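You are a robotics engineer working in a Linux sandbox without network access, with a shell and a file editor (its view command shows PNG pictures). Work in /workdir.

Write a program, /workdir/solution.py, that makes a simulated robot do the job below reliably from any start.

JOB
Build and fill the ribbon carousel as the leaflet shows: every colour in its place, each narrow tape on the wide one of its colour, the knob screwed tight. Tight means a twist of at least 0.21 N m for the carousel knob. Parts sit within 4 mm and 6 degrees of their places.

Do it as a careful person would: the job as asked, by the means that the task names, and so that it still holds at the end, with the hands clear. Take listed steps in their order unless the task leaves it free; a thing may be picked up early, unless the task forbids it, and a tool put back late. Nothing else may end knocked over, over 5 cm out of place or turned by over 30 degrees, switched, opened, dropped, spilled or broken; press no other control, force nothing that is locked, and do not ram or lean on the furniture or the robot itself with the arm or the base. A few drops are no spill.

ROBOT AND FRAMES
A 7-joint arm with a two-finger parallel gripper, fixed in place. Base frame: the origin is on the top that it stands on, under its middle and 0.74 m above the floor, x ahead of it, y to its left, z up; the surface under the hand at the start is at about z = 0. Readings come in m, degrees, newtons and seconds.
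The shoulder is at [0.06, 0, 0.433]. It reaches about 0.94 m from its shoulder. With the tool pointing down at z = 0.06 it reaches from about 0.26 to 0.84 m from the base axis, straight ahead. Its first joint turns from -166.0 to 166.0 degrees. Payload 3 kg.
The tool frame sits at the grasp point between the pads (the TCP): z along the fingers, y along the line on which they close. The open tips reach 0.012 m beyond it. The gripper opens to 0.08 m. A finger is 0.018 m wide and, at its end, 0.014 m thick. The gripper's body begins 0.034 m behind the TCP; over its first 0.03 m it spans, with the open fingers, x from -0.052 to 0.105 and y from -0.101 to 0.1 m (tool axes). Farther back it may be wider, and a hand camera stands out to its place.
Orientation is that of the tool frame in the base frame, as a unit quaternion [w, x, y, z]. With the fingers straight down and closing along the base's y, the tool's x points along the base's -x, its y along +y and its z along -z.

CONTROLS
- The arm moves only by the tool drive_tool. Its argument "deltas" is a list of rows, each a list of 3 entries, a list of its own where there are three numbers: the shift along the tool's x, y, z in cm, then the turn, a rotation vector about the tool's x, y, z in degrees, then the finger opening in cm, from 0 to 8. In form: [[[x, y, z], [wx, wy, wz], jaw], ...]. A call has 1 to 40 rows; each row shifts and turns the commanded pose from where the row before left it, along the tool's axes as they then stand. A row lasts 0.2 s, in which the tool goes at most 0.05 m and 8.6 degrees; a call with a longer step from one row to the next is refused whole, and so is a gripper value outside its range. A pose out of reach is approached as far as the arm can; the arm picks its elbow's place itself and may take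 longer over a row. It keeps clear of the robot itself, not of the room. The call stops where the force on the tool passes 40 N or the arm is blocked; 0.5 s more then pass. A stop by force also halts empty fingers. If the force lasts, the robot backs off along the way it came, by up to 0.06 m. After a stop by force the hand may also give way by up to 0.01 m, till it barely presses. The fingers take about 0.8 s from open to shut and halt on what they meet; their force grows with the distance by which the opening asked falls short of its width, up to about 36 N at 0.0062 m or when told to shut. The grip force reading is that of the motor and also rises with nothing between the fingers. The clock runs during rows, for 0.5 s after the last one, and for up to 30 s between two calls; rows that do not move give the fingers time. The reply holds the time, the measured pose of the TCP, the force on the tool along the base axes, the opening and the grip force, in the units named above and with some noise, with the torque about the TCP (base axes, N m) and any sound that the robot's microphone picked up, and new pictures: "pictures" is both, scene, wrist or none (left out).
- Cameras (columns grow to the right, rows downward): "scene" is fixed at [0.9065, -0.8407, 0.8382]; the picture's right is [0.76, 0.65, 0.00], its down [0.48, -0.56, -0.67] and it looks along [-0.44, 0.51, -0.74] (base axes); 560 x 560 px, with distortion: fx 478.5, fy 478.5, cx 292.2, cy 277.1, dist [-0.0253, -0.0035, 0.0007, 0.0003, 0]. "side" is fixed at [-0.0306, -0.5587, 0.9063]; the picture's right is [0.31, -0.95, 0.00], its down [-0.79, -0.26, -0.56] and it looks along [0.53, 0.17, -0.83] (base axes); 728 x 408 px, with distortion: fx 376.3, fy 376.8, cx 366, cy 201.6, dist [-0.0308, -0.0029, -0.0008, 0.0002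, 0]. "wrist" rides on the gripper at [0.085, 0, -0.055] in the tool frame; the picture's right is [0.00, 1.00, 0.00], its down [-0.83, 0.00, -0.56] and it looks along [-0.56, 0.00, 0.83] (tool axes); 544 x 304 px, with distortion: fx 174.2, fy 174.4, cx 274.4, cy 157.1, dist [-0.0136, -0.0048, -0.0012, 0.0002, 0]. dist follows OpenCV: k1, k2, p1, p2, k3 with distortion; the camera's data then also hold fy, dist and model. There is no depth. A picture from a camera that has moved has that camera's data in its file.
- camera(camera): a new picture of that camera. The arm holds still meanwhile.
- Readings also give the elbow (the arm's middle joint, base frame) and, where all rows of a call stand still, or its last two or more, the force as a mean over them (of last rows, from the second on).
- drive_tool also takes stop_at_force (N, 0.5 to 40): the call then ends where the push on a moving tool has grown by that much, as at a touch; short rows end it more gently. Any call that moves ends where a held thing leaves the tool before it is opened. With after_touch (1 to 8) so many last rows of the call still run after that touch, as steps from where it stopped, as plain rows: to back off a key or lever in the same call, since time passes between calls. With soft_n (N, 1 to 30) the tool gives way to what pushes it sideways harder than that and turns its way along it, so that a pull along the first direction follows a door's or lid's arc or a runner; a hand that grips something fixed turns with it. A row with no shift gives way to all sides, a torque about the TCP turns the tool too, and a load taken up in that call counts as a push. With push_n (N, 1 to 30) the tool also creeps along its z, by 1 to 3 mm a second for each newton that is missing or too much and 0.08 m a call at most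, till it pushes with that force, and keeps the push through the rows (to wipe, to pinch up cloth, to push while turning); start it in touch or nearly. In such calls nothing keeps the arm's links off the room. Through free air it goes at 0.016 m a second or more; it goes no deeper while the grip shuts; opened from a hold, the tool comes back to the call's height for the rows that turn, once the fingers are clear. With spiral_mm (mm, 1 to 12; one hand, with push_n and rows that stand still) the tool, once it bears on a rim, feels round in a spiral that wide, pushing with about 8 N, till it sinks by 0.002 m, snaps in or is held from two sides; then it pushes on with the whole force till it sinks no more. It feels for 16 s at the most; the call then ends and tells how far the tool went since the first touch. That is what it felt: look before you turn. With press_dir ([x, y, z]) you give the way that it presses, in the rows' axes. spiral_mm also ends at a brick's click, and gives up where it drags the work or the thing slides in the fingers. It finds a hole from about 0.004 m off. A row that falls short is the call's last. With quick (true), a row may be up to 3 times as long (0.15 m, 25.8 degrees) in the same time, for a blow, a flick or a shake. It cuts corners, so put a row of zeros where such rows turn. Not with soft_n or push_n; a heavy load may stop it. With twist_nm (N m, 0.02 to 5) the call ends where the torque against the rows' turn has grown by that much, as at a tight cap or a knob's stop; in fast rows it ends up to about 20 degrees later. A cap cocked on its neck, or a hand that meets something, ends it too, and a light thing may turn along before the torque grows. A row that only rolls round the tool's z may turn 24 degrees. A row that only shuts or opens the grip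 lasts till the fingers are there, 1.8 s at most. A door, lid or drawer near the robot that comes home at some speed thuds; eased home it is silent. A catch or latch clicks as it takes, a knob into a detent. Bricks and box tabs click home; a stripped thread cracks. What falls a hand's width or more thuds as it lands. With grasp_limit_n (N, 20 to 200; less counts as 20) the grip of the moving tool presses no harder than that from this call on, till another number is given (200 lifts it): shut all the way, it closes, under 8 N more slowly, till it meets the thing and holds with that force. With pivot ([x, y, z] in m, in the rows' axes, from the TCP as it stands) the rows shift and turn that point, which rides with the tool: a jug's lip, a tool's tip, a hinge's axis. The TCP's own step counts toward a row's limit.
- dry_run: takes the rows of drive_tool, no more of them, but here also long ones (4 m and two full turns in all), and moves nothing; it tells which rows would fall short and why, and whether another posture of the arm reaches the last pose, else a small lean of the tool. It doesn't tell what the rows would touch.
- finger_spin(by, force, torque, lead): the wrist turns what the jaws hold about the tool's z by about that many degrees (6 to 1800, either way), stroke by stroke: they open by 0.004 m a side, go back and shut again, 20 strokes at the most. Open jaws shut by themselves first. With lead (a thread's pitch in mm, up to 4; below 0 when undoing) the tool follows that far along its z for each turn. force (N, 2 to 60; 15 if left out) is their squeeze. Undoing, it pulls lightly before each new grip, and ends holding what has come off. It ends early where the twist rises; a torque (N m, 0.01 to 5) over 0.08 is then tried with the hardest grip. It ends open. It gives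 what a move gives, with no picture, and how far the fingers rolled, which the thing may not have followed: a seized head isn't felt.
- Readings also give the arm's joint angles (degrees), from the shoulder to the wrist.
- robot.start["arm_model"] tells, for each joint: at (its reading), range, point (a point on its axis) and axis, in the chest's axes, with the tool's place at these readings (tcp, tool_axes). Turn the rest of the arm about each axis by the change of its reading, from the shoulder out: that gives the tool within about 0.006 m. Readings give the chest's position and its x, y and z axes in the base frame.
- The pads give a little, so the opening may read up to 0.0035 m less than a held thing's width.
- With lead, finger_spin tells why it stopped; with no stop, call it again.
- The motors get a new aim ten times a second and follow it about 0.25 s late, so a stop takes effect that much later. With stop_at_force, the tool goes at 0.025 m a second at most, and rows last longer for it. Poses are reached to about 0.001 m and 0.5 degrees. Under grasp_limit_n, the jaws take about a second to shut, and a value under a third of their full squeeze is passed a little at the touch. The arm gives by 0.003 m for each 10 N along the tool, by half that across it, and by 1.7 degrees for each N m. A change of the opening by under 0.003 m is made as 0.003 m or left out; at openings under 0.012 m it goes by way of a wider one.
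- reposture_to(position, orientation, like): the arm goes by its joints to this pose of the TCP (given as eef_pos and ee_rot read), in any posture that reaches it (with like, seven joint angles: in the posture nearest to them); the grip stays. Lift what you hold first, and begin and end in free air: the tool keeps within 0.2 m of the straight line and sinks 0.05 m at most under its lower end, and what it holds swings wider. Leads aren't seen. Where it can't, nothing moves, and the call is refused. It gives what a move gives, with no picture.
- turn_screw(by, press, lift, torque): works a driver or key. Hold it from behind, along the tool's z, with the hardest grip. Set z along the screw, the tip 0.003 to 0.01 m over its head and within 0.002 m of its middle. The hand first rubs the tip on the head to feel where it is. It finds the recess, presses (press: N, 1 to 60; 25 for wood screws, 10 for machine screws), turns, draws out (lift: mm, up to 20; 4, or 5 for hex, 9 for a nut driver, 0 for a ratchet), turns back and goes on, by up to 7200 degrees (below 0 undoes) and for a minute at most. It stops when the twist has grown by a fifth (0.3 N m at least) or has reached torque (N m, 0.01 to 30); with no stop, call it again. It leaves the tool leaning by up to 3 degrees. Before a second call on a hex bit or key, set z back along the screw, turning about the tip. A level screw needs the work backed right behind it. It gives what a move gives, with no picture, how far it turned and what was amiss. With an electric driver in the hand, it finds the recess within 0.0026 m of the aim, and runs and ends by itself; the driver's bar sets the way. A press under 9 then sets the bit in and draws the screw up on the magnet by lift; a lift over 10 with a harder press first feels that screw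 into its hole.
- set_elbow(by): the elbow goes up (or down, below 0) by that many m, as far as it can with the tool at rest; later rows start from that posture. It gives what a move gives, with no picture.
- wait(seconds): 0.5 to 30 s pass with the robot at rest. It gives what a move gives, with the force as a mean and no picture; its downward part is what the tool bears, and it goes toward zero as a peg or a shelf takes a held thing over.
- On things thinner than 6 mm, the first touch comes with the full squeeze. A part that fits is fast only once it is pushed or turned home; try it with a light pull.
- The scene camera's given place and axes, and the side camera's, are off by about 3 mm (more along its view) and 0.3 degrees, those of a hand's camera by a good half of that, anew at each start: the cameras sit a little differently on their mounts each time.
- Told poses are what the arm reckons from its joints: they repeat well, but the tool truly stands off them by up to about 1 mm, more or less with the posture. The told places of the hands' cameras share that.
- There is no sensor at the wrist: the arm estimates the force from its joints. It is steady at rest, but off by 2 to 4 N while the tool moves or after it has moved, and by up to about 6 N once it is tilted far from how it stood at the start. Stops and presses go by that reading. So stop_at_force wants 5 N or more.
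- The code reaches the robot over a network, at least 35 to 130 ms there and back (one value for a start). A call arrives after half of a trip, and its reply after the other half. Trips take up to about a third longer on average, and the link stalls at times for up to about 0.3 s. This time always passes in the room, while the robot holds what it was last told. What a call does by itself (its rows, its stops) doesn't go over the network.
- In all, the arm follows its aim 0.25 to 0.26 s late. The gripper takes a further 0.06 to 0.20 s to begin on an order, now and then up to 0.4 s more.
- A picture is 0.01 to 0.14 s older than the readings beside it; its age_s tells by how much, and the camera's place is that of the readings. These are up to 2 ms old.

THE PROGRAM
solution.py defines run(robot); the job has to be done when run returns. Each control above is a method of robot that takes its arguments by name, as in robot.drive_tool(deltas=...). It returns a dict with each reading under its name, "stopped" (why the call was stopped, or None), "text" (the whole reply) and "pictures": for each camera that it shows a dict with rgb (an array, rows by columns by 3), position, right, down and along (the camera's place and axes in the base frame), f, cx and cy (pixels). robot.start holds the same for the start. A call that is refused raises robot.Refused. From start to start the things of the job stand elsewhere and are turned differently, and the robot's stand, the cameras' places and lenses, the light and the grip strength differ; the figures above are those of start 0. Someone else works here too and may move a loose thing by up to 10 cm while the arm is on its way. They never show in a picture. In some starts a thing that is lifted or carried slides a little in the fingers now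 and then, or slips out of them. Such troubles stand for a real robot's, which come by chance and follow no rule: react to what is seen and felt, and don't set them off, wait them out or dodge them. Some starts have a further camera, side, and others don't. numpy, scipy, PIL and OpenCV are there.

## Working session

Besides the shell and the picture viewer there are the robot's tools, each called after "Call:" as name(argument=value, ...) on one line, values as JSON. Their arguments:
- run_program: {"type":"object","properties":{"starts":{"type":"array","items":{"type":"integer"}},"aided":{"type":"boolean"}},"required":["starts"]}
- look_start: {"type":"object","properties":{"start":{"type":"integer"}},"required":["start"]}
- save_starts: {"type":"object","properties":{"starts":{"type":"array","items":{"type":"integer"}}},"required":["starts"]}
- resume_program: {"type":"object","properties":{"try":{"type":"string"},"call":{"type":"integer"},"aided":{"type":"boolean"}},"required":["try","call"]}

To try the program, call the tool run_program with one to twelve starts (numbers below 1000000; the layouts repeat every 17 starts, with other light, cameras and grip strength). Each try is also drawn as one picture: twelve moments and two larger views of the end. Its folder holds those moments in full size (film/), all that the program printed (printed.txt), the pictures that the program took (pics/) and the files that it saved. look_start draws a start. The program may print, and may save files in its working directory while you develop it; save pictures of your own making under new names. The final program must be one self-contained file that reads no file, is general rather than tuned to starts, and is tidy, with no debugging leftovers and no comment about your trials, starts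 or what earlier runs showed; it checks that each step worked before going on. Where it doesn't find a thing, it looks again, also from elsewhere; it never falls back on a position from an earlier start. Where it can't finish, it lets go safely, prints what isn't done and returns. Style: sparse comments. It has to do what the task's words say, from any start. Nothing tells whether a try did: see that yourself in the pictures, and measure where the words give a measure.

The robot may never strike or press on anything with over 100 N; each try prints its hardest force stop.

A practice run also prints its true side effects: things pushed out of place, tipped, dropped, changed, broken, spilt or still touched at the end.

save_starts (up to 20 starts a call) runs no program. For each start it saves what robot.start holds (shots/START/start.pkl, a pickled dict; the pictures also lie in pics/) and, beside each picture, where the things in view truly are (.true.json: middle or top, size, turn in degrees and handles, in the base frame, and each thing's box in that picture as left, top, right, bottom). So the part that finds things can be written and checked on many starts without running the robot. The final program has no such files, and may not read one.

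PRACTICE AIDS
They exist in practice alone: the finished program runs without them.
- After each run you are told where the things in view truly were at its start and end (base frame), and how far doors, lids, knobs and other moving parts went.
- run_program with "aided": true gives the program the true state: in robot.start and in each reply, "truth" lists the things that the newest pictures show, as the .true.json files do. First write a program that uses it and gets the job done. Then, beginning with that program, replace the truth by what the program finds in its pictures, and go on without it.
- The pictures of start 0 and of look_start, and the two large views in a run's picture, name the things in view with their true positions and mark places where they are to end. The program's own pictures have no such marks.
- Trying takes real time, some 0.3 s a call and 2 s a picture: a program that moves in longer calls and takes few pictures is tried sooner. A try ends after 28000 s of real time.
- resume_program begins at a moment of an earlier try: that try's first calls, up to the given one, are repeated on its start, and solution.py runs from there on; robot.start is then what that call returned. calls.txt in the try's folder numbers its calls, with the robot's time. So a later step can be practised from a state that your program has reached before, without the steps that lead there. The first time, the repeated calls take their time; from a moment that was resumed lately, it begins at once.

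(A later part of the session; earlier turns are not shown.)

```bash
cd /workdir && wc -l src/* && cat src/a_head.py src/f_job.py
```

```text
  242 src/a_head.py
  305 src/b_see.py
  339 src/c_world.py
  158 src/d_arm.py
  302 src/e_plan.py
  452 src/f_job.py
  118 src/z_debug.py
 1916 total
"""Builds and fills the ribbon carousel: dowels, spools, deck, tapes, sleeve and knob."""
import copy
import math
from collections import namedtuple
from functools import cached_property
from itertools import groupby

import cv2
import numpy as np
from scipy.optimize import linear_sum_assignment
from scipy.sparse.csgraph import dijkstra
from scipy.spatial.transform import Rotation

MM = 0.001
X, Y, Z = np.eye(3)
MAT_TOP = 0.009


class Trouble(Exception):
    """A step did not work."""


class HemmedIn(Trouble):
    """The hand has no way to a part."""


# ---------------------------------------------------------------- geometry

def unit(v):
    return v / (np.linalg.norm(v, axis=-1, keepdims=True) + 1e-12)


def turn(vector):
    """Rotation matrix of a rotation vector in degrees."""
    return Rotation.from_rotvec(np.asarray(vector, float), degrees=True).as_matrix()


def rotvec(R):
    return Rotation.from_matrix(R).as_rotvec(degrees=True)


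def angle(a, b):
    return math.degrees(math.acos(np.clip(unit(a) @ unit(b), -1, 1)))


def bearing(v):
    return math.degrees(math.atan2(v[1], v[0]))


def swing(a, b):
    """Shortest rotation that takes direction a to b."""
    axis = np.cross(a, b)
    if np.linalg.norm(axis) < 1e-9:
        axis = np.cross(a, X if abs(a[0]) < 0.9 else Y)
    return turn(unit(axis) * angle(a, b))


def circle(radius, z, count, start=0.0):
    a = start + np.arange(count) * 2 * np.pi / count
    return np.c_[radius * np.cos(a), radius * np.sin(a), np.full(count, z)]


def lattice(*ranges):
    return np.stack(np.meshgrid(*ranges, indexing="ij"), -1).reshape(-1, len(ranges))


def span(half, step):
    n = int(half / step)
    return np.arange(-n, n + 1) * step


def ramp(value, low, high):
    return np.clip((value - low) / (high - low), 0, 1)


class Pose:
    def __init__(self, p=(0, 0, 0), R=np.eye(3)):
        self.p, self.R = np.array(p, float), np.array(R, float)

    def __call__(self, points):
        return np.asarray(points) @ self.R.T + self.p

    def __matmul__(self, other):
        return Pose(self(other.p), self.R @ other.R)

    def local(self, points):
        return (np.asarray(points) - self.p) @ self.R

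    def inverse(self):
        return Pose(-self.p @ self.R, self.R.T)

    def shifted(self, by):
        return Pose(self.p + by, self.R)

    @property
    def axis(self):
        return self.R[:, 2]


def alike(a, b, shift, spin):
    return np.linalg.norm(a.p - b.p) < shift and np.linalg.norm(rotvec(a.R @ b.R.T)) < spin


# ---------------------------------------------------------------- shapes

class Lathe:
    """A turned body, in mm: its outline as (radius, height) from the foot up."""

    def __init__(self, outline, bore=0.0, at=(0, 0), soft=(), marks=()):
        self.r, self.z = np.array(outline, float).T * MM
        self.bore, self.at = bore * MM, np.array([at[0], at[1], 0]) * MM
        self.soft, self.top, self.broad = soft, self.z[-1], self.r[-1] > 0.02
        self.marks = [np.array(m, float) * MM for m in marks]
        if bore:
            self.marks += [np.array([0, 0, self.bore, z]) for z in self.z[[0, -1]]]

    def holds(self, points, margin):
        r = np.hypot(points[..., 0] - self.at[0], points[..., 1] - self.at[1])
        z = points[..., 2]
        solid = (r < np.interp(z, self.z, self.r) - margin) & (z > self.z[0] + margin) & (z < self.z[-1] - margin)
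        return solid & (r > self.bore + margin) if self.bore else solid

    def distance(self, points):
        side = np.hypot(points[..., 0] - self.at[0], points[..., 1] - self.at[1]) - self.r.max()
        over = np.maximum(points[..., 2] - self.z[-1], self.z[0] - points[..., 2])
        return np.hypot(np.maximum(side, 0), np.maximum(over, 0)) + np.minimum(np.maximum(side, over), 0)

    def skin(self):
        rings = [(np.interp(z, self.z, self.r), z) for z in np.linspace(*self.z[[0, -1]], 2 + int(np.ptp(self.z) / 0.008))]
        rings += [(r, self.z[-1]) for r in np.arange(self.r[-1] - 0.008, 0, -0.008)]
        return np.vstack([circle(r, z, int(np.clip(r / MM, 8, 72))) for r, z in rings]) + self.at

    def edges(self, eye, step):
        """Points and tangents of the rims and limbs that an eye at that place would see as lines."""
        eye = eye - self.at
        normals = np.c_[np.r_[0, np.diff(self.z), 0], np.r_[-1, -np.diff(self.r), 1]]
        points, tangents = [], []
        rings = [(0, 0, r, z) for r, z in zip(self.r, self.z)] + self.marks
        for i, (x, y, r, z) in enumerate(rings):
            out = circle(1, 0, int(np.clip(2 * np.pi * r / step, 10, 90)))
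            ring = out * r + (x, y, z)
            if i in self.soft:
                facing = [((out * nr + Z * nz) * (eye - ring)).sum(1) for nr, nz in normals[i:i + 2]]
                keep = facing[0] * facing[1] < 0
                out, ring = out[keep], ring[keep]
            points.append(ring)
            tangents.append(np.c_[-out[:, 1], out[:, 0], out[:, 2]])
        for r0, r1, z0, z1 in zip(self.r, self.r[1:], self.z, self.z[1:]):
            cos = (r0 + (r1 - r0) / max(z1 - z0, 1e-6) * (eye[2] - z0)) / (math.hypot(*eye[:2]) + 1e-9)
            if z1 - z0 < 0.5 * MM or abs(cos) >= 1:
                continue
            count = max(1, round((z1 - z0) / step))
            for a in math.atan2(eye[1], eye[0]) + np.array([1, -1]) * math.acos(cos):
                out = np.array([math.cos(a), math.sin(a), 0])
                along = out * (r1 - r0) + Z * (z1 - z0)
                points.append(out * r0 + Z * z0 + np.outer((np.arange(count) + 0.5) / count, along))
                tangents.append(np.tile(unit(along), (count, 1)))
        return np.vstack(points) + self.at, np.vstack(tangents)


class Block:
    """A box between two corners, in mm."""

    def __init__(self, low, high):
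        self.low, self.high = np.array(low) * MM, np.array(high) * MM
        self.top, self.broad = self.high[2], True
        self.levels = [self.high[2]] + [self.low[2]] * (high[2] - low[2] > 10)

    def holds(self, points, margin):
        return ((points > self.low + margin) & (points < self.high - margin)).all(-1)

    def distance(self, points):
        out = np.maximum(self.low - points, points - self.high)
        return np.linalg.norm(np.maximum(out, 0), axis=-1) + np.minimum(out.max(-1), 0)

    def skin(self):
        step = max(0.006, (self.high - self.low).max() / 32)
        xs, ys = (np.linspace(a, b, 2 + int((b - a) / step)) for a, b in zip(self.low[:2], self.high[:2]))
        return lattice(xs, ys, self.high[2:])

    def edges(self, eye, step):
        points, tangents = [], []
        for k in (0, 1):
            ranges = [(self.low[0], self.high[0]), (self.low[1], self.high[1]), self.levels]
            ranges[k] = np.arange(self.low[k] + step / 2, self.high[k], 2 * step)
            points.append(lattice(*ranges))
            tangents.append(np.tile(np.eye(3)[k], (len(points[-1]), 1)))
        return np.vstack(points), np.vstack(tangents)


class Shape:
    """Bodies about the foot of an upright axis; they are painted outside the radius `plain` (mm)."""

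    def __init__(self, bodies, radius, height, plain=0.0):
        self.bodies = bodies
        self.radius, self.height, self.plain = radius * MM, height * MM, plain * MM
        self.middle = Z * self.height / 2
        self.size = math.hypot(self.radius, self.height / 2)

    def holds(self, points, margin=0.0):
        return np.any([body.holds(points, margin) for body in self.bodies], axis=0)

    def distance(self, points):
        return np.min([body.distance(points) for body in self.bodies], axis=0)

    @cached_property
    def skin(self):
        return np.vstack([body.skin() for body in self.bodies])

    def edges(self, eye, step):
        parts = [body.edges(eye, step) for body in self.bodies]
        return np.vstack([p for p, _ in parts]), np.vstack([t for _, t in parts])

    def resting(self, place, R, floor):
        """The pose, turned by R, whose middle is over `place` and which touches the floor."""
        cos = R[2, 2]
        sin = math.sqrt(max(0.0, 1 - cos * cos))
        lathe = self.bodies[0]
        lowest = (lathe.z * cos - lathe.r * sin).min() if isinstance(lathe, Lathe) else 0.0
        middle = R @ self.middle
        return Pose([place[0] - middle[0], place[1] - middle[1], floor - lowest], R)


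HOLES = circle(62, 0, 4)[:, :2]
PEGS = circle(54, 0, 4, np.pi / 4)[:, :2]
RACK_HOLES = np.outer((-67.5, -22.5, 22.5, 67.5), X) * MM

DISC = Lathe([(92.5, 9), (92.5, 21)], soft=(0,), marks=[(x, y, 4.25, 21) for x, y in HOLES])
BASE = Shape([DISC, Lathe([(12, 21), (12, 53)]), Lathe([(4, 53), (4, 132), (2.4, 135)], soft=(1,))], 92.5, 135)
DECK = Shape([Lathe([(80, 0), (80, 5.5)], soft=(0,), marks=[(x, y, 5.5, 5.5) for x, y in HOLES]),
              Lathe([(10.9, 5.5), (10.9, 35)], bore=4.5)]
             + [Lathe([(14.4, 5.5), (14.4, 47.3), (12, 50.9)], at=at, soft=(1,)) for at in PEGS], 80, 51)
DOWEL = Shape([Lathe([(3.2, 0), (4.8, 2.5), (4.8, 55.5), (3.2, 58)], soft=(1, 2))], 5, 58)
SPOOL = Shape([Lathe([(26, 0), (26, 26)], bore=5.5, marks=[(0, 0, 14.2, 0), (0, 0, 14.2, 26)])], 26, 26, plain=14.2)
WIDE = Shape([Lathe([(22, 0), (22, 25)], bore=15)], 22, 25, plain=17)
NARROW = Shape([Lathe([(22, 0), (22, 15)], bore=15)], 22, 15, plain=17)
SLEEVE = Shape([Lathe([(11, 0), (11, 33.8)], bore=4.4)], 11, 33.8, plain=5)
KNOB = Shape([Lathe([(9, 0), (9, 15.2), (13.6, 15.3), (15.6, 19), (15.6, 30.6), (12.5, 33.2), (6.2, 35)],
                    soft=range(1, 7))], 15.6, 35)
RACK = Shape([Block((-80, -13, 0), (80, 13, 16))], 81, 16)
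MAT = Shape([Block((-380, -225, -9), (380, 105, 0))], 440, 0)


# ---------------------------------------------------------------- the job

THREAD = 0.0085
PITCH = 1.25
TIGHT = 0.21


class Job:
    def __init__(self, robot):
        self.robot, self.arm, self.bench = robot, Arm(robot), Bench()
        self.planner = Planner(self.bench, self.arm)
        self.held = self.origin = None

    def travel(self, plan):
        """Goes to where a plan begins. A way that fails is retraced, and its goal shunned from then on."""
        arm = self.arm
        if plan is None:
            raise Trouble("no pose of the arm serves")
        route = self.planner.route(plan.joints, self.held) or []
        poses = [arm.chain.forward(joints)[0] for joints in route[:-1]] + [plan.ready]
        debug("route", len(route), np.array([p.p for p in poses]).round(3).tolist(), plan.joints.round())
        for pose, joints in zip(poses, route):
            before = arm.pose, arm.joints
            arrived = arm.swing_to(pose, joints)
            self.check_hold()
            if not arrived:
                arm.swing_to(*before)
                break
        if not (route and arm.at(plan.ready)):
            self.planner.shunned.append(plan.ready)
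            raise Trouble("the arm did not get through")

    def check_hold(self):
        if self.held and self.arm.opening < self.held.part.width - 0.005:
            raise Trouble(f"the {self.held.part.name} left the fingers")

    def view_from(self, place, heading):
        for _ in range(3):
            try:
                self.travel(self.planner.vantage(place, heading))
                break
            except Trouble:
                self.arm.move(self.arm.aim.shifted(Z * 0.03), stop_at_force=10)
        return self.arm.look()

    def find_kit(self):
        """Finds the base, the mat and the leaflet, swinging the arm out of the way if it hides them."""
        arm, pictures = self.arm, self.robot.start["pictures"]
        azimuth = bearing(arm.pose.p - arm.chain.shoulder)
        for heading in (azimuth, 0, -55, 55, None):
            for view in map(View, pictures.values()):
                if self.bench.find_base(view):
                    self.bench.find_leaflet([view])
                    return
            if heading is not None:
                arm.move(arm.aim.shifted(Z * (0.45 - arm.aim.p[2])))
                pose = tool_down(turn(Z * heading) @ (0.45, 0, 0.45), heading + 180)
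                arm.swing_to(pose, arm.chain.solve(pose))
                pictures = {name: self.robot.camera(camera=name)["pictures"][name] for name in pictures}
        raise Trouble("the carousel's base is not to be seen")

    def calibrate(self):
        """Looks at the base from three sides, which tells its place and how the wrist camera sits."""
        arm, bench = self.arm, self.bench
        azimuth = bearing(bench.base.p - arm.chain.shoulder)
        rough, views = bench.base, []
        for side in (110, -150, -30):
            views.append(self.view_from(bench.base.p + Z * 0.19, azimuth + side))
            _, pose = best(scan(BASE, None, [bench.base], views[-1:], 0.045, 0.003), bench.base)
            bench.base = level(fit(BASE, pose, views[-1:], UPRIGHT))
        arm.mount, bench.base = calibrate(BASE, bench.base, views)
        arm.gain = bench.white_balance([view.correct(arm.mount, arm.gain) for view in views])
        views = [view.correct(arm.mount, arm.gain) for view in views]
        bench.mat, bench.leaflet = (pose.shifted((bench.base.p - rough.p) * (1, 1, 0)) for pose in (bench.mat, bench.leaflet))
        debug("calibrated", arm.mount.p * 1000, rotvec(arm.mount.R), bench.base.p, (bench.base.p - rough.p) * 1000,
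              [round(rate(BASE, None, bench.base, [v]), 2) for v in views], arm.gain)
        return views

    def survey(self, close=False):
        """Pictures of the whole mat; the close ones look from its other side."""
        mat = self.bench.mat
        if close:
            return [self.view_from(mat((x, y, 0.16)), bearing(mat.R[:, 1]))
                    for y, way in ((-0.17, 1), (0.0, -1)) for x in way * span(0.37, 0.18)]
        return [self.view_from(mat((x, -0.13, 0.22)), bearing(-mat.R[:, 1])) for x in (-0.24, 0, 0.24)]

    def look_around(self, place):
        """Pictures of a place from three sides."""
        azimuth = bearing(place - self.arm.chain.shoulder)
        height = 0.14 + self.bench.floor(place) / 2
        return [self.view_from(np.r_[place[:2], height], azimuth + side) for side in (190, 80, -30)]

    def search(self, part, views):
        """Looks for a part that isn't where it was: in the views at hand, around its last place, then everywhere."""
        bench = self.bench
        if part.last is not None and not part.racked:
            if views:
                bench.share_out([part], views, GOOD, part.last)
            if part.pose is None:
                views = self.look_around(part.last)
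                keep_survey(views, self, part)
                bench.share_out([part], views, 0.4, part.last, toppled=True)
        for close in (False, True):
            if part.pose is None:
                views = views + self.survey(close)
                keep_survey(views, self, part)
< truncated lines 358-389 >
...ntinue
            before = part.pose(part.shape.middle)
            self.approach(plan, plan.tool.shifted(-plan.tool.axis * 0.03))
            views = [arm.look()]
            keep(part, "near", views[-1], self)
            bench.refit(part, views, 0.006)
            if part.pose and np.linalg.norm(part.pose(part.shape.middle) - before) < 0.004:
                tool = plan.tool.shifted(part.pose(part.shape.middle) - before)
                self.approach(plan, tool.shifted(-tool.axis * 0.022), tool)
                self.origin = plan._replace(tool=tool, target=part.pose)
                return self.close_on(part, tool)
            arm.move(plan.ready)
            views = [arm.look()]
            if part.pose:
                bench.refit(part, views)
            else:
                self.planner.shunned.append(plan.ready)
        raise Trouble(f"the {part.name} does not keep still")

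    def go(self, *goals, **options):
        arrived = self.arm.move(*goals, **options)
        self.check_hold()
        if not arrived:
            raise Trouble("the hand was held up")

    def approach(self, plan, *goals):
        if not (self.arm.move(*goals, stop_at_force=8) or self.arm.at(goals[-1], 2.5 * MM)):
            self.planner.shunned.append(plan.ready)
            raise Trouble("the hand was held up")

    def close_on(self, part, tool):
        arm = self.arm
        self.held = in_hand(part, arm.pose)
        arm.grip(0)
        debug("  closed", arm.opening, part.width, self.held.pose.p * 1000)
        if abs(arm.opening - part.width + 0.001) > 0.004:
            self.held = None
            self.bench.blanks.append((part.shape, part.pose(part.shape.middle)))
            raise Trouble(f"the fingers did not close on the {part.name}")
        if part.shape is KNOB and self.bench.over_seat(part, part.pose.p, 0.003):
            return
        cloud = self.bench.cloud(part)
        pin = cloud[np.linalg.norm((cloud - part.pose.p)[:, :2], axis=1) < part.shape.radius + 0.004, 2]
        rise = 0.012 + max(pin.max(initial=0) - part.pose.p[2], 0)
        part.pose, part.racked = None, False
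        self.go(tool.shifted(Z * rise), tool.shifted(Z * rise - tool.axis * max(STAND_OFF - rise, 0.002)))
        mishap(self, part)

    def sight_held(self, view):
        """Measures how the held part sits in the fingers; it may have slid down or, more rarely, swung."""
        part, tool = self.held.part, view.hand.pose
        shape, before = part.shape, tool @ self.held.pose
        paint = part.paint if shape is DOWEL else None
        guesses = []
        for slide, pitch in lattice(np.arange(0, 0.025, 0.0015), (0, -10, 10, -20, 20)):
            pose = (tool @ Pose(R=turn(Y * pitch)) @ self.held.pose).shifted(-Z * slide)
            doubt = 0.03 * (slide > 0) + slide + abs(pitch) * (0.012 if shape is DOWEL else 0.005)
            guesses.append((view.match(shape, paint, pose, blur=1.0)[0][0] - doubt, doubt, pose))
        found = []
        for _, doubt, pose in [(0, 0, before)] + sorted(guesses, key=lambda item: -item[0])[:3]:
            slack = Slack((0.3, 0.2, 3) if doubt else (1, 0.2, 0.4), (0.1, 0.5, 1 if shape is DECK else 0.01), tool.R)
            pose = fit(shape, pose, [view], slack, reaches=(4, 3, 2, 1.5, 1.5))
            found.append(((rate(shape, paint, pose, [view]) or 0.0) - doubt, pose))
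        score, pose = best(found)
        debug("  held", score, (pose(shape.middle) - before(shape.middle)) @ tool.R * 1000, rotvec(pose.R @ before.R.T) @ tool.R)
        if score > FAINT:
            self.held = Held(part, tool.inverse() @ pose)

    def sight_carousel(self, view):
        """Finds the carousel again, near its last place or farther off; true if it was seen."""
        bench = self.bench
        others = [(self.held.part.shape, view.hand.pose @ self.held.pose)] if self.held else []
        shape = bench.carousel()

        def tried(pose):
            pose = level(fit(shape, pose, [view], Slack((2, 2, 0.01), (0.01, 0.01, 0.5)), others))
            return rate(shape, None, pose, [view], others) or 0.0, pose

        score, pose = tried(bench.base)
        if score < FAIR:
            guesses = [Pose(bench.base.p + shift, turn(Z * spin) @ bench.base.R)
                       for shift in lattice(span(0.11, 0.035), span(0.11, 0.035), [0.0]) for spin in (-24, -12, 0, 12, 24)]
            found = scan(shape, None, guesses, [view], 0.018, 0.002, others)[:4]
            found = [tried(tried(guess)[1]) for _, guess in found]
            score, pose = best([(score, pose)] + [item for item in found if item[0] > max(FAIR, score + 0.1)])
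        debug("  base", score, (pose.p - bench.base.p) * 1000, rotvec(pose.R @ bench.base.R.T)[2])
        if score > FAINT:
            bench.base = pose
        return score > FAINT

    def hover(self, part):
        """Brings the held part over its seat; gives the pose of the tool that seats it, or None if none does."""
        arm, bench = self.arm, self.bench
        plan = None
        for _ in range(5):
            first = plan is None
            plan = self.planner.berth(self.held, bench.seat(part), part.entry, plan and plan.tool)
            if plan is None:
                return None
            if not first and arm.at(plan.ready, 0.008, 6):
                return plan.tool
            debug(" berth", plan.cost, bearing(plan.tool.R[:, 0]))
            self.travel(plan)
            view = arm.look()
            keep(part, "over", view, self)
            self.sight_held(view)
            if part.shape is not DECK and not self.sight_carousel(view):
                raise Trouble("the carousel is not to be seen")
        raise Trouble(f"the {part.name} does not keep still in the fingers")

    def lower(self, part, tool):
        """Lowers the held part, feeling for the way on wherever it bears early; true if it is on its pin or in its hole."""
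        arm = self.arm
        rest, play = (THREAD, 0.002) if part.shape is KNOB else (fall(self.held), 0.004)
        self.go(tool.shifted(Z * (part.entry + 0.006)))
        for _ in range(3):
            arm.move(arm.aim.shifted(Z * (tool.p[2] + rest - 0.003 - arm.aim.p[2])), pace=0.003, stop_at_force=7)
            self.check_hold()
            gap = arm.pose.p[2] - tool.p[2]
            debug("  gap", (arm.pose.p - tool.p) * 1000, rest * 1000)
            if gap > rest + play:
                arm.feel_in(5 if part.shape is DECK else 8)
                self.check_hold()
            if not rest + play < arm.pose.p[2] - tool.p[2] < gap - 0.002:
                break
        debug("  gap", (arm.pose.p - tool.p) * 1000, rest * 1000)
        return arm.pose.p[2] - tool.p[2] < max(part.entry - 0.005, rest + 0.005)

    def let_go(self, opening):
        self.held = None
        self.arm.grip(opening)
        self.go(self.arm.aim.shifted(Z * 0.05))

    def mount(self, part):
        """Puts the held part in its place, or on the mat if it can't go there from this hold."""
        if part.pose:
            # The knob was taken on its rod and may be on its thread, so it was not lifted.
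            return self.finish(part, self.arm.aim.shifted(self.bench.seat(part).p - part.pose.p))
        for _ in range(3):
            tool = self.hover(part)
            if tool is None:
                break
            if self.lower(part, tool):
                return self.finish(part, tool)
            self.go(self.arm.aim.shifted(Z * 0.015))
        self.park()

    def finish(self, part, tool):
        part.pose, part.last = None, self.bench.seat(part).p
        if part.shape is KNOB:
            self.screw(part, tool)
        self.let_go(part.width + 0.008)
        self.inspect(part)

    def inspect(self, part):
        """Sees whether a part that was let go sits on its seat; in doubt, from several sides."""
        bench, view = self.bench, self.arm.look()
        keep(part, "after", view, self)
        if part.shape is not DECK:
            self.sight_carousel(view)
        seat = bench.seat(part)
        score, pose = bench.on_pin(part, [view])
        debug("  after", score, (pose.p - seat.p) * 1000, angle(pose.axis, Z))
        if score < FAIR:
            views = self.look_around(seat.p)
            keep_survey(views, self, part)
            score, pose = bench.on_pin(part, views)
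            debug("  after", score, (pose.p - seat.p) * 1000, angle(pose.axis, Z))
        part.mounted = score > CLEAR and np.linalg.norm(pose.p - seat.p) < 0.0035 and part.tight
        part.pose, part.last = pose if score > CLEAR and not part.mounted else None, seat.p

    def park(self):
        """Puts the held part on a free spot of the mat, or else back where it was."""
        arm, part = self.arm, self.held.part
        plan = self.planner.parking(self.held) or self.origin
        self.travel(plan)
        self.sight_held(arm.look())
        floor, lowest = (pose(part.shape.skin)[:, 2].min() for pose in (plan.target, plan.tool @ self.held.pose))
        tool = plan.tool.shifted(Z * (floor - lowest))
        self.go(tool.shifted(Z * 0.02))
        arm.move(tool.shifted(-Z * 0.001), pace=0.003, stop_at_force=6)
        self.check_hold()
        part.pose = plan.target
        self.let_go(part.jaw)

    def screw(self, knob, tool):
        """Runs the knob down its thread and tightens it; `tool` holds it when it is down."""
        arm, bench = self.arm, self.bench
        self.held, turning = None, 720
        for _ in range(10):
            resisted = arm.spin(turning, math.copysign(PITCH, turning))
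            if turning < 0:
                turning = 720
                continue
            arm.grip(knob.jaw)
            view = arm.look()
            keep(knob, "spun", view, self)
            score, pose = bench.on_pin(knob, [view])
            height = (pose.p - bench.seat(knob).p)[2]
            debug("  spun", resisted, score, height * 1000, arm.pose.p - tool.p)
            if score < FAINT:
                raise Trouble("the knob has not taken its thread")
            self.go(Pose((*arm.pose.p[:2], tool.p[2] + height), arm.pose.R))
            if resisted and height < 0.003:
                break
            turning = -540 if resisted else 720
        else:
            raise Trouble("the knob does not run down its thread")
        # The arm recoils from a twist stop, so the last stroke has none: there the limited grip slips instead.
        knob.tight = any(arm.wring(torque) for torque in TIGHT * np.array([1.3, 1.15, 1.05, 1.05]))
        debug("  tight", knob.tight)
        arm.wring(None)

    def recover(self, part):
        """Backs off after a mishap. A part that is still held stays so; else the scene is looked at anew."""
        arm = self.arm
        if self.held:
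            part = self.held.part
            if arm.opening > part.width - 0.005:
                arm.move(arm.aim.shifted(Z * 0.02))
                return
            part.last = (arm.pose @ self.held.pose)(part.shape.middle)
        self.held = None
        arm.grip(max(arm.opening, part.jaw))
        arm.move(arm.aim.shifted(-arm.aim.axis * 0.05))
        if part.pose:
            self.bench.refit(part, [arm.look()])
        elif part.last is not None and self.bench.over_seat(part, part.last, 0.03):
            self.inspect(part)

    def make_room(self, part):
        """Moves a neighbour away from a part, if it is the neighbours that keep the hand from it; true if so."""
        gaps = {other: np.linalg.norm(other.pose.p - part.pose.p) - other.shape.radius
                for other in self.bench.parts if other.pose and other is not part and not (other.racked or other.mounted)}
        others = sorted((other for other in gaps if gaps[other] < 0.1), key=gaps.get)
        if others and self.planner.grasp(part, despite=others):
            for other in filter(self.planner.grasp, others):
                self.pick(other)
                self.park()
                return True
        return False

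    def doubt(self, part):
        """Looks well at a part that can't be taken; unless it is plain to see, it is sought anew."""
        bench, views = self.bench, self.look_around(part.pose.p)
        bench.refit(part, views)
        if part.pose and not part.racked and (rate(part.shape, part.paint, part.pose, views, bench.things(part)) or 0) < GOOD:
            bench.blanks.append((part.shape, part.last))
            part.pose = None

    def fit_part(self, part, patient):
        """Mounts a part, beginning anew after each mishap. One that is hemmed in waits for its turn, if patient."""
        for _ in range(6):
            try:
                if self.held and self.held.part is not part:
                    self.park()
                try:
                    if not self.held:
                        checkpoint(self, part.name)
                        self.pick(part)
                    self.mount(part)
                except HemmedIn:
                    debug("HEMMED", part.name, part.pose.p, part.pose.axis)
                    if patient:
                        return
                    if not self.make_room(part):
                        self.doubt(part)
            except Trouble as trouble:
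                print(f"{part.name}: {trouble}; trying again")
                debug("TROUBLE", trouble, self.arm.pose.p, self.arm.opening)
                self.recover(part)
            if part.mounted:
                return

    def build(self):
        if not resume(self):
            self.find_kit()
            views = self.calibrate() + self.survey()
            keep_survey(views, self)
            if not self.bench.take_stock(views, 0.4):
                views += self.survey(close=True)
                keep_survey(views, self)
                self.bench.take_stock(views, FAINT)
        for step in [list(parts) for _, parts in groupby(self.bench.parts, lambda part: part.shape)]:
            if step[0].name == STOP_AFTER: return debug("halt")
            for patient in (True, False):
                for part in step:
                    if not part.mounted:
                        self.fit_part(part, patient)
            if not all(part.mounted for part in step):
                raise Trouble("a step of the leaflet could not be finished")

    def withdraw(self):
        """Sets down what is still held and lifts the hand clear."""
        arm = self.arm
        if self.held:
            try:
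                self.park()
            except Trouble:
                arm.move(arm.aim.shifted(-Z * arm.aim.p[2]), stop_at_force=6)
                arm.grip(arm.opening + 0.01)
        arm.move(arm.aim.shifted(Z * 0.06))


def run(robot):
    job = Job(robot := Counted(robot))
    try:
        job.build()
    except Trouble as trouble:
        print(f"Stopped: {trouble}.")
    checkpoint(job, "end")
    job.withdraw()
    undone = [part.name for part in job.bench.parts if not part.mounted]
    print(f"Not done: {', '.join(undone)}." if undone else "The carousel is built and its knob is tight.")
```

```bash
cd /workdir && sed -n 100,150p src/f_job.py; cat src/c_world.py
```

```text
            if part.pose is None:
                views = self.look_around(part.last)
                keep_survey(views, self, part)
                bench.share_out([part], views, 0.4, part.last, toppled=True)
        for close in (False, True):
            if part.pose is None:
                views = views + self.survey(close)
                keep_survey(views, self, part)
                if part.racked:
                    bench.find_rack(views)
                else:
                    bench.share_out([part], views, FAINT if close else CLEAR, toppled=True)
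        if part.pose is None:
            raise Trouble(f"the {part.name} is not to be seen")

    def pick(self, part):
        """Takes a part and lifts it clear. It is looked at from two heights, lest it has been moved."""
        arm, bench = self.arm, self.bench
        plan, views = None, []
        for _ in range(10):
            if part.pose is None:
                self.search(part, views)
                views = []
            plan = self.planner.grasp(part, plan and plan.tool)
            if plan is None:
                raise HemmedIn(f"no way to take the {part.name}")
            debug(" grasp", part.name, plan.cost, plan.tool.axis.round(2), bearing(plan.tool.R[:, 0]))
            if abs(arm.jaw - part.jaw) > MM:
                arm.grip(part.jaw)
            if not views or not arm.at(plan.ready, 0.012, 15):
                self.travel(plan)
                views = [arm.look()]
                keep(part, "far", views[-1], self)
                bench.refit(part, views)
                if part.pose:
                    bench.review(part, views)
                    bench.tell_twins(part, views)
                else:
                    bench.blanks.append((part.shape, part.last))
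                continue
            before = part.pose(part.shape.middle)
            self.approach(plan, plan.tool.shifted(-plan.tool.axis * 0.03))
            views = [arm.look()]
            keep(part, "near", views[-1], self)
            bench.refit(part, views, 0.006)
            if part.pose and np.linalg.norm(part.pose(part.shape.middle) - before) < 0.004:
                tool = plan.tool.shifted(part.pose(part.shape.middle) - before)
                self.approach(plan, tool.shifted(-tool.axis * 0.022), tool)
                self.origin = plan._replace(tool=tool, target=part.pose)
                return self.close_on(part, tool)
            arm.move(plan.ready)

# ---------------------------------------------------------------- the kit

class Part:
    """A loose part: `seat` is its foot in the carousel base's axes (mm), `grip` the height it is taken at,
    `entry` how far over its seat it first meets its pin or hole."""

    def __init__(self, name, shape, paint, seat, grip, entry, width=None):
        self.name, self.shape, self.paint = name, shape, paint
        self.seat, self.grip, self.entry = np.array(seat) * MM, grip * MM, entry * MM
        self.width = width * MM if width else 2 * shape.radius
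        self.jaw = self.width + 0.014
        self.pose = self.last = None
        self.racked, self.mounted, self.tight = shape is DOWEL, False, shape is not KNOB

    @property
    def reversible(self):
        return self.shape not in (DECK, KNOB)


def leaflet_parts():
    """The leaflet's steps in order. Seen from its reader, x runs to the right and y away."""
    spools = dict(zip(("red", "purple", "orange", "teal"), HOLES))
    tapes = dict(zip(("pink", "blue", "yellow", "green"), PEGS))
    return ([Part(f"dowel {i + 1}", DOWEL, "wood", (*at, 6), 38, 15) for i, at in enumerate(HOLES)]
            + [Part(f"{c} spool", SPOOL, c, (*spools[c], 21), 15, 43) for c in ("teal", "orange", "purple", "red")]
            + [Part("deck", DECK, "wood", (0, 0, 53.6), 27, 81.5, width=22)]
            + [Part(f"{name} {c} tape", shape, c, (*tapes[c], z), grip, 104.6 - z)
               for name, shape, z, grip in (("wide", WIDE, 59.5, 16), ("narrow", NARROW, 84.5, 14.2))
               for c in ("green", "yellow", "blue", "pink")]
            + [Part("sleeve", SLEEVE, "white", (0, 0, 89), 24, 46),
               Part("knob", KNOB, "brown", (0, 0, 123), 24.5, 12)])


def joined(pieces, like):
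    """One shape from (shape, offset) pairs."""
    bodies = []
    for shape, offset in pieces:
        for body in map(copy.copy, shape.bodies):
            if isinstance(body, Lathe):
                body.at, body.z = body.at + (*offset[:2], 0), body.z + offset[2]
                body.marks = [mark + (0, 0, 0, offset[2]) for mark in body.marks]
            bodies.append(body)
    return Shape(bodies, like.radius / MM, like.height / MM)


LEAFLET = Shape([Block((-210, -297, -6), (210, 0, 0))], 370, 0)
LEAFLET_INK = [(x, y) for x in (-150, -50, 50, 150) for y in (-78, -168)] + [(-100, -245), (100, -250)]
LABEL = Block((-362, -215, 0), (-252, -190, 40))
STAND = Shape([Block((-200, -150, 0), (152, 250, 102)), Lathe([(85, 100), (85, 330)], at=(60, 0))], 320, 330)


def upright(shape, place, floor, heading=0.0):
    return shape.resting(place, turn(Z * heading), floor)


def level(pose):
    """The pose laid flat on the mat."""
    return Pose((*pose.p[:2], MAT_TOP), turn(Z * bearing(pose.R[:, 0])))


def best(found, otherwise=None):
    """The (score, pose) with the highest score."""
    return max(found, key=lambda item: item[0], default=(0.0, otherwise))


def peaks(image, count, spacing):
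    top = (image >= cv2.dilate(image, np.ones((spacing, spacing), np.uint8))) & (image > 0.02)
    rows, columns = np.nonzero(top)
    order = np.argsort(-image[rows, columns])[:count]
    return list(zip(rows[order], columns[order]))


class Bench:
    """What is believed to stand where."""

    def __init__(self):
        self.parts = leaflet_parts()
        self.base = self.mat = self.rack = self.leaflet = None
        self.blanks = []

    def find_base(self, view):
        """Finds the white disc together with the mat around it."""
        disc = Shape([Lathe([(92.5, 9), (92.5, 21)], soft=(0,))], 92.5, 21)
        tiles = [upright(disc, place, MAT_TOP) for place in lattice(span(0.9, 0.08), span(0.9, 0.08))
                 if 0.2 < np.linalg.norm(place) < 0.9]
        found = []
        for _, pose in scan(disc, None, tiles, [view], 0.042, 0.003)[:4]:
            pose = fit(disc, pose, [view], UPRIGHT)
            mats = [Pose(pose.p, turn(Z * heading)) for heading in range(0, 360, 2)]
            score, mat = best(scan(MAT, None, mats, [view], 0.03, 0.005), mats[0])
            mat = fit(MAT, mat, [view], UPRIGHT, reaches=(5, 3, 2, 2))
            found.append((min(rate(disc, None, pose, [view]) or 0, 2 * score), pose, mat))
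        score, pose, mat = max(found, key=lambda item: item[0], default=(0, None, None))
        if score > 0.3:
            self.mat, self.base = level(mat), level(Pose(pose.p, mat.R))
        return score > 0.3

    def find_leaflet(self, views):
        """Finds the leaflet by its pictures; it leans back behind the mat."""
        lean = turn(X * 63)
        ink = np.c_[np.array(LEAFLET_INK) * MM, np.zeros(len(LEAFLET_INK))]
        blots = (ink[:, None] + circle(0.012, 0, 6)).reshape(-1, 3)
        paper = (ink[:, None] + X * np.array([[-0.043], [0.043]])).reshape(-1, 3)
        shifts = lattice(span(0.2, 0.005), 0.17 + span(0.06, 0.004), [-MAT_TOP]) @ self.mat.R.T + self.mat.p
        found = []
        for view in views:
            light = np.log(cv2.GaussianBlur(view.rgb.min(2), (0, 0), 1.5) + 10)
            dark = np.minimum(cv2.morphologyEx(light, cv2.MORPH_BLACKHAT, np.ones((41, 41), np.uint8)), 0.6)
            for heading in range(-15, 16, 2):
                R = self.mat.R @ turn(Z * heading) @ lean
                tops = shifts + R @ Y * 0.297
                on, off = (view.read(dark, view.project(tops[:, None] + points @ R.T)).mean(1)
                           for points in (blots, paper))
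                found.append(((on - off).max(), Pose(tops[(on - off).argmax()], R)))
        self.leaflet = best(found)[1]

    def white_balance(self, views):
        spots = self.base(np.vstack([circle(r, 0.021, 16, 0.2) for r in (0.045, 0.08)]))
        colours = np.vstack([view.read(view.rgb, view.project(spots)[None])[0] for view in views])
        colours = colours[(colours.max(1) < 252) & (colours.mean(1) > 60)]
        if len(colours) < 6:
            return np.ones(3)
        return np.median(colours.mean(1, keepdims=True) / colours * (1.01, 1.0, 0.98), axis=0)

    def overhang(self, points):
        """How far points lie outside the mat (below 0: inside)."""
        mat, local = MAT.bodies[0], self.mat.local(points)[..., :2]
        return np.maximum(mat.low[:2] - local, local - mat.high[:2]).max(-1)

    def floor(self, points):
        """Height of the table, the mat or the highest broad thing under each point."""
        floor = MAT_TOP * (self.overhang(points) < 0)
        for shape, pose in self.things(fixed=True):
            local = pose.local(points) * (1, 1, 0)
            for body in shape.bodies:
                if body.broad:
                    floor = np.maximum(floor, (pose.p[2] + body.top) * (body.distance(local + Z * (body.top - MM)) < 0))
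        return floor

    def stances(self, shape, place, lying=False):
        """The ways in which a shape can rest about a place."""
        floors = set(self.floor(place + np.vstack([circle(0.011, 0, 8), 0 * Z])).round(4))
        if lying:
            sides = [turn(Z * heading) @ turn(Y * (80 if shape is KNOB else 90))
                     for heading in range(0, 360 if shape is KNOB else 180, 10 if shape is DOWEL else 15)]
            return [shape.resting(place, R, z) for z in floors for R in sides]
        if shape is DOWEL:
            floors |= {z - 0.0155 for z in floors if z > 2 * MAT_TOP}
        headings = range(0, 90, 8) if shape is DECK else [0]
        poses = [upright(shape, place, z, heading) for z in floors for heading in headings]
        beyond = self.overhang(place)
        if 0.02 < shape.radius < 0.03 and -0.012 < beyond < shape.radius + 0.005:
            out = unit(self.overhang(place + 1e-4 * np.eye(3)) - beyond)
            poses.append(shape.resting(place, turn(np.cross(Z, out) * 18), 0.0))
        return poses

    def spots(self, shape, paint, views, count, near=None, lying=False):
        """Places where the views show a blob of the paint, about the shape's size, that no known thing explains."""
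        step = 0.004
        xs, ys = span(0.6, step), np.arange(-0.264, 0.36, step)
        grid = self.mat(lattice(xs, ys, [0.0])).reshape(len(xs), len(ys), 3)
        grid[..., 2] = self.floor(grid) + (0.004 if shape is DECK else shape.radius if lying else 0.6 * shape.height)
        size = min(max(shape.radius, 0.008), 0.05) / step
        total, weights = 0.0, 0.5
        for view in views:
            pixels = view.project(grid)
            table = view.uncovered([(LEAFLET, self.leaflet), (STAND, Pose())])
            free = view.free(paint) * table
            tint = view.read(view.paint(paint) * free, pixels)
            tint = cv2.GaussianBlur(tint, (0, 0), 0.6 * size, borderType=cv2.BORDER_CONSTANT)
            flanks = [np.roll(tint, k, (0, 1)) + np.roll(tint, -k, (0, 1))
                      for k in np.int32(np.round(circle(2.2 * size, 0, 12)[:6, :2]))]
            blobs = tint - (np.min if shape is DOWEL else np.max)(flanks, axis=0) / 2
            if shape in (SLEEVE, KNOB):
                clutter = view.read(view.clutter() * view.free(None) * table, pixels)
                blobs = np.maximum(blobs, 0) + 0.3 * cv2.GaussianBlur(clutter, (0, 0), size)
            weight = view.read(free, pixels) * np.minimum(view.f[0] / 500 / np.linalg.norm(grid - view.camera.p, axis=2), 2)
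            total, weights = total + weight * blobs, weights + weight
        blobs = np.float32(total / weights)
        if near is not None:
            blobs[np.linalg.norm(grid[..., :2] - near[:2], axis=-1) > 0.2] = 0
        places = [grid[i] for i in peaks(blobs, count, 2 * int(size) + 3)]
        return places + (list(self.rack(RACK_HOLES)) if shape is DOWEL and self.rack else [])

    def sighting(self, shape, paint, views, stances, half=0.014, slack=None):
        """The best pose that comes of fitting some stances to the nearest views, with its score."""
        middle = stances[0](shape.middle)
        others = [thing for thing in self.things() if np.linalg.norm(thing[1].p - middle) < 0.25]
        views = [view for view in views if view.hand and view.frames(view.project(middle), -5)]
        views = sorted(views, key=lambda view: np.linalg.norm(view.camera.p - middle))[:3]
        found = []
        for _, pose in scan(shape, paint, stances, views, half, max(0.002, half / 15), others)[:2]:
            pose = fit(shape, pose, views, slack or (UPRIGHT if pose.axis[2] > 0.999 else TILTED), others, (2.5, 1.5, 1.5))
            found.append(((rate(shape, paint, pose, views, others) or 0.0) * self.trust(shape, pose, others), pose))
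        return best(found, stances[0])

    def trust(self, shape, pose, others):
        """Less than 1 inside other things, at places that have proved empty, and on the mat's white label."""
        middle = pose(shape.middle)
        trust = 0.6 ** sum(np.linalg.norm(middle - place) < 0.02 for other, place in self.blanks if other is shape)
        if shape is SLEEVE and LABEL.distance(self.mat.local(middle)) < 0.008:
            trust *= 0.75 if abs(pose.axis[2]) > 0.6 else 0.4
        waist = pose(np.vstack([circle(shape.radius * 0.9, shape.height * share, 16) for share in (0.35, 0.5, 0.65)]))
        inside = np.any([other.holds(at.local(waist), 1.5 * MM) for other, at in others] + [waist[:, 2] < -2 * MM], axis=0)
        return trust * (1 - 0.7 * ramp(inside.mean(), 0.05, 0.3) * (len(shape.bodies) == 1))

    def sightings(self, shape, paint, views, count, near=None, toppled=False):
        """Where a shape may be. One that may have toppled is also tried lying, and leaning on something."""
        half = 0.03 if shape is DECK else 0.022 if shape is DOWEL else 0.014
        found = [self.sighting(shape, paint, views, self.stances(shape, place, lying), half)
                 for lying in ((False, True) if toppled and shape is not DECK else (False,))
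                 for place in self.spots(shape, paint, views, count, near, lying)]
        if toppled and best(found)[0] < GOOD:
            for _, pose in sorted(found, key=lambda item: -item[0])[:3]:
                middle = pose(shape.middle)
                turns = [turn(way) @ pose.R for tilt in (20, 40) for way in circle(tilt, 0, 8)] + [pose.R]
                leaning = [Pose(middle + Z * rise - R @ shape.middle, R) for R in turns for rise in (0.002, 0.01)]
                score, pose = self.sighting(shape, paint, views, leaning, 0.01, LOOSE)
                found.append((score - 0.04, pose))
        return found

    def find_rack(self, views, near=None):
        """Finds the rack with the dowels that still stand in it; it is tried first where it was."""
        dowels = [(part, at) for part, at in zip(self.parts, RACK_HOLES) if part.racked]
        shape = joined([(RACK, (0, 0, 0))] + [(DOWEL, at) for _, at in dowels], RACK)
        before, self.rack = self.rack, None
        for part, _ in dowels:
            part.pose = None
        score, pose = self.sighting(shape, "wood", views, [before]) if before else (0.0, None)
        if score < CLEAR:
            headings = bearing((before or self.mat).R[:, 0]) + span(31, 6)
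            views = [view.besides(self.things()) for view in views]
            score, pose = best([self.sighting(shape, "wood", views, [upright(shape, place, MAT_TOP, h) for h in headings], 0.04)
                                for place in self.spots(RACK, "wood", views, 3, near)])
        debug("  rack", score, before and pose and (pose.p - before.p) * 1000)
        if score > CLEAR:
            self.rack = level(pose)
            for part, at in dowels:
                part.pose = self.rack @ Pose(at)

    def refit(self, part, views, half=0.016):
        """Fits a part near where it is believed to be; its place is forgotten if it isn't there."""
        if part.racked:
            return self.find_rack(views, part.pose.p)
        before, part.pose, part.last = part.pose, None, part.pose(part.shape.middle)
        views = [view.besides([thing for thing in self.things() if np.linalg.norm(thing[1].p - before.p) < 0.15])
                 for view in views]
        score, pose = self.sighting(part.shape, part.paint, views, [before], half, UPRIGHT)
        score += 0.02
        for lying in (False, True) * (part.shape is not DECK):
            if score < GOOD or not lying:
                stances = self.stances(part.shape, part.last, lying)
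                score, pose = best([(score, pose), self.sighting(part.shape, part.paint, views, stances, half + 0.004 * lying)])
        debug("  spot", part.name, score, (pose.p - before.p) * 1000, pose.p, angle(pose.axis, Z))
        if score > CLEAR:
            part.pose = pose

    def review(self, target, views):
        """Checks the neighbours of a part, lest one of them has been moved into the fingers' way."""
        for part in self.parts:
            if part is target or not part.pose or part.racked or np.linalg.norm(part.pose.p - target.pose.p) > 0.16:
                continue
            score, share = views[0].match(part.shape, part.paint, part.pose, others=self.things(part))
            if share > 0.8 and score[0] < FAINT:
                self.refit(part, views)
                if part.pose is None:
                    self.share_out([part], views, FAIR, part.last)

    def tell_twins(self, part, views):
        """If the tape in sight is the other one of its colour, the two trade places."""
        twin = next((p for p in self.parts if p.paint == part.paint and p is not part and not p.mounted), None)
        if part.shape in (WIDE, NARROW) and twin:
            before, part.pose = part.pose, None
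            lying = abs(before.axis[2]) < 0.6
            own, other = (self.sighting(p.shape, p.paint, views, self.stances(p.shape, before(part.shape.middle), lying))
                          for p in (part, twin))
            debug("  twins", own[0], other[0])
            part.pose, twin.pose = (twin.pose, other[1]) if other[0] > own[0] + 0.03 else (before, twin.pose)

    def share_out(self, parts, views, least, near=None, toppled=False):
        """Gives the things seen to the parts that they resemble most."""
        views = [view.besides(self.things()) for view in views]
        places, table = [], {}
        for i, part in enumerate(parts):
            count = 8 if part.shape in (SLEEVE, KNOB) else 3
            for score, pose in self.sightings(part.shape, part.paint, views, count, near, toppled):
                middle = pose(part.shape.middle)[:2]
                j = next((j for j, at in enumerate(places) if np.linalg.norm(at - middle) < 0.025), len(places))
                if j == len(places):
                    places.append(middle)
                table[i, j] = best([table.get((i, j), (0.0, None)), (score, pose)])
        scores = np.zeros((len(parts), len(places)))
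        for key, (score, _) in table.items():
            scores[key] = score
        for i, j in zip(*linear_sum_assignment(-np.where(scores > least, scores, 0))):
            if scores[i, j] < 0.6: debug("stock", parts[i].name, np.sort(scores[i])[::-1][:3].round(2), scores[i, j])
            if scores[i, j] > least:
                parts[i].pose = table[i, j][1]

    def take_stock(self, views, least):
        """Looks for all things whose places aren't known, the big ones first; true if none is missing."""
        missing = [part for part in self.parts if not (part.mounted or part.pose or part.racked)]
        for shapes in ([DECK], [SPOOL, WIDE, NARROW], [RACK], [KNOB, SLEEVE]):
            if RACK in shapes and self.rack is None:
                self.find_rack(views)
            self.share_out([part for part in missing if part.shape in shapes], views, least, toppled=KNOB in shapes)
        return all(part.pose or part.mounted for part in self.parts)

    def seat(self, part):
        return Pose(self.base(part.seat), self.base.R)

    def on_pin(self, part, views):
        """Fits a part on its seat or, if it isn't clearly there, anywhere up its pin."""
        others, found = self.things(fixed=True), []
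        for lift in np.arange(0, part.entry + 0.005, 0.003 if part.shape is KNOB else 0.006):
            pose = fit(part.shape, self.seat(part).shifted(Z * lift), views, Slack((0.5, 0.5, 1), (0.5, 0.5, 0.5)), others)
            found.append((rate(part.shape, part.paint, pose, views, others) or 0.0, pose))
            if found[0][0] > GOOD and part.shape is not KNOB:
                break
        return best(found)

    def over_seat(self, part, place, within):
        return np.linalg.norm((place - self.seat(part).p)[:2]) < within

    def carousel(self):
        return joined([(BASE, (0, 0, 0))] + [(part.shape, part.seat) for part in self.parts if part.mounted], BASE)

    def things(self, *without, fixed=False):
        """The carousel, the rack and, unless only the fixed are asked for, the loose parts, as (shape, pose)."""
        things = [(self.carousel(), self.base)] + ([(RACK, self.rack)] if self.rack else [])
        loose = [part for part in self.parts if part.pose and not part.mounted and part not in without]
        return things + ([] if fixed else [(part.shape, part.pose) for part in loose])

    def cloud(self, *without, near=None):
        """Points on the outside of all things but the given parts."""
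        things = self.things(*without) + [(LEAFLET, self.leaflet), (STAND, Pose())]
        points = np.vstack([pose(shape.skin) for shape, pose in things])
        return points if near is None else points[np.linalg.norm(points - near, axis=1) < 0.36]
```

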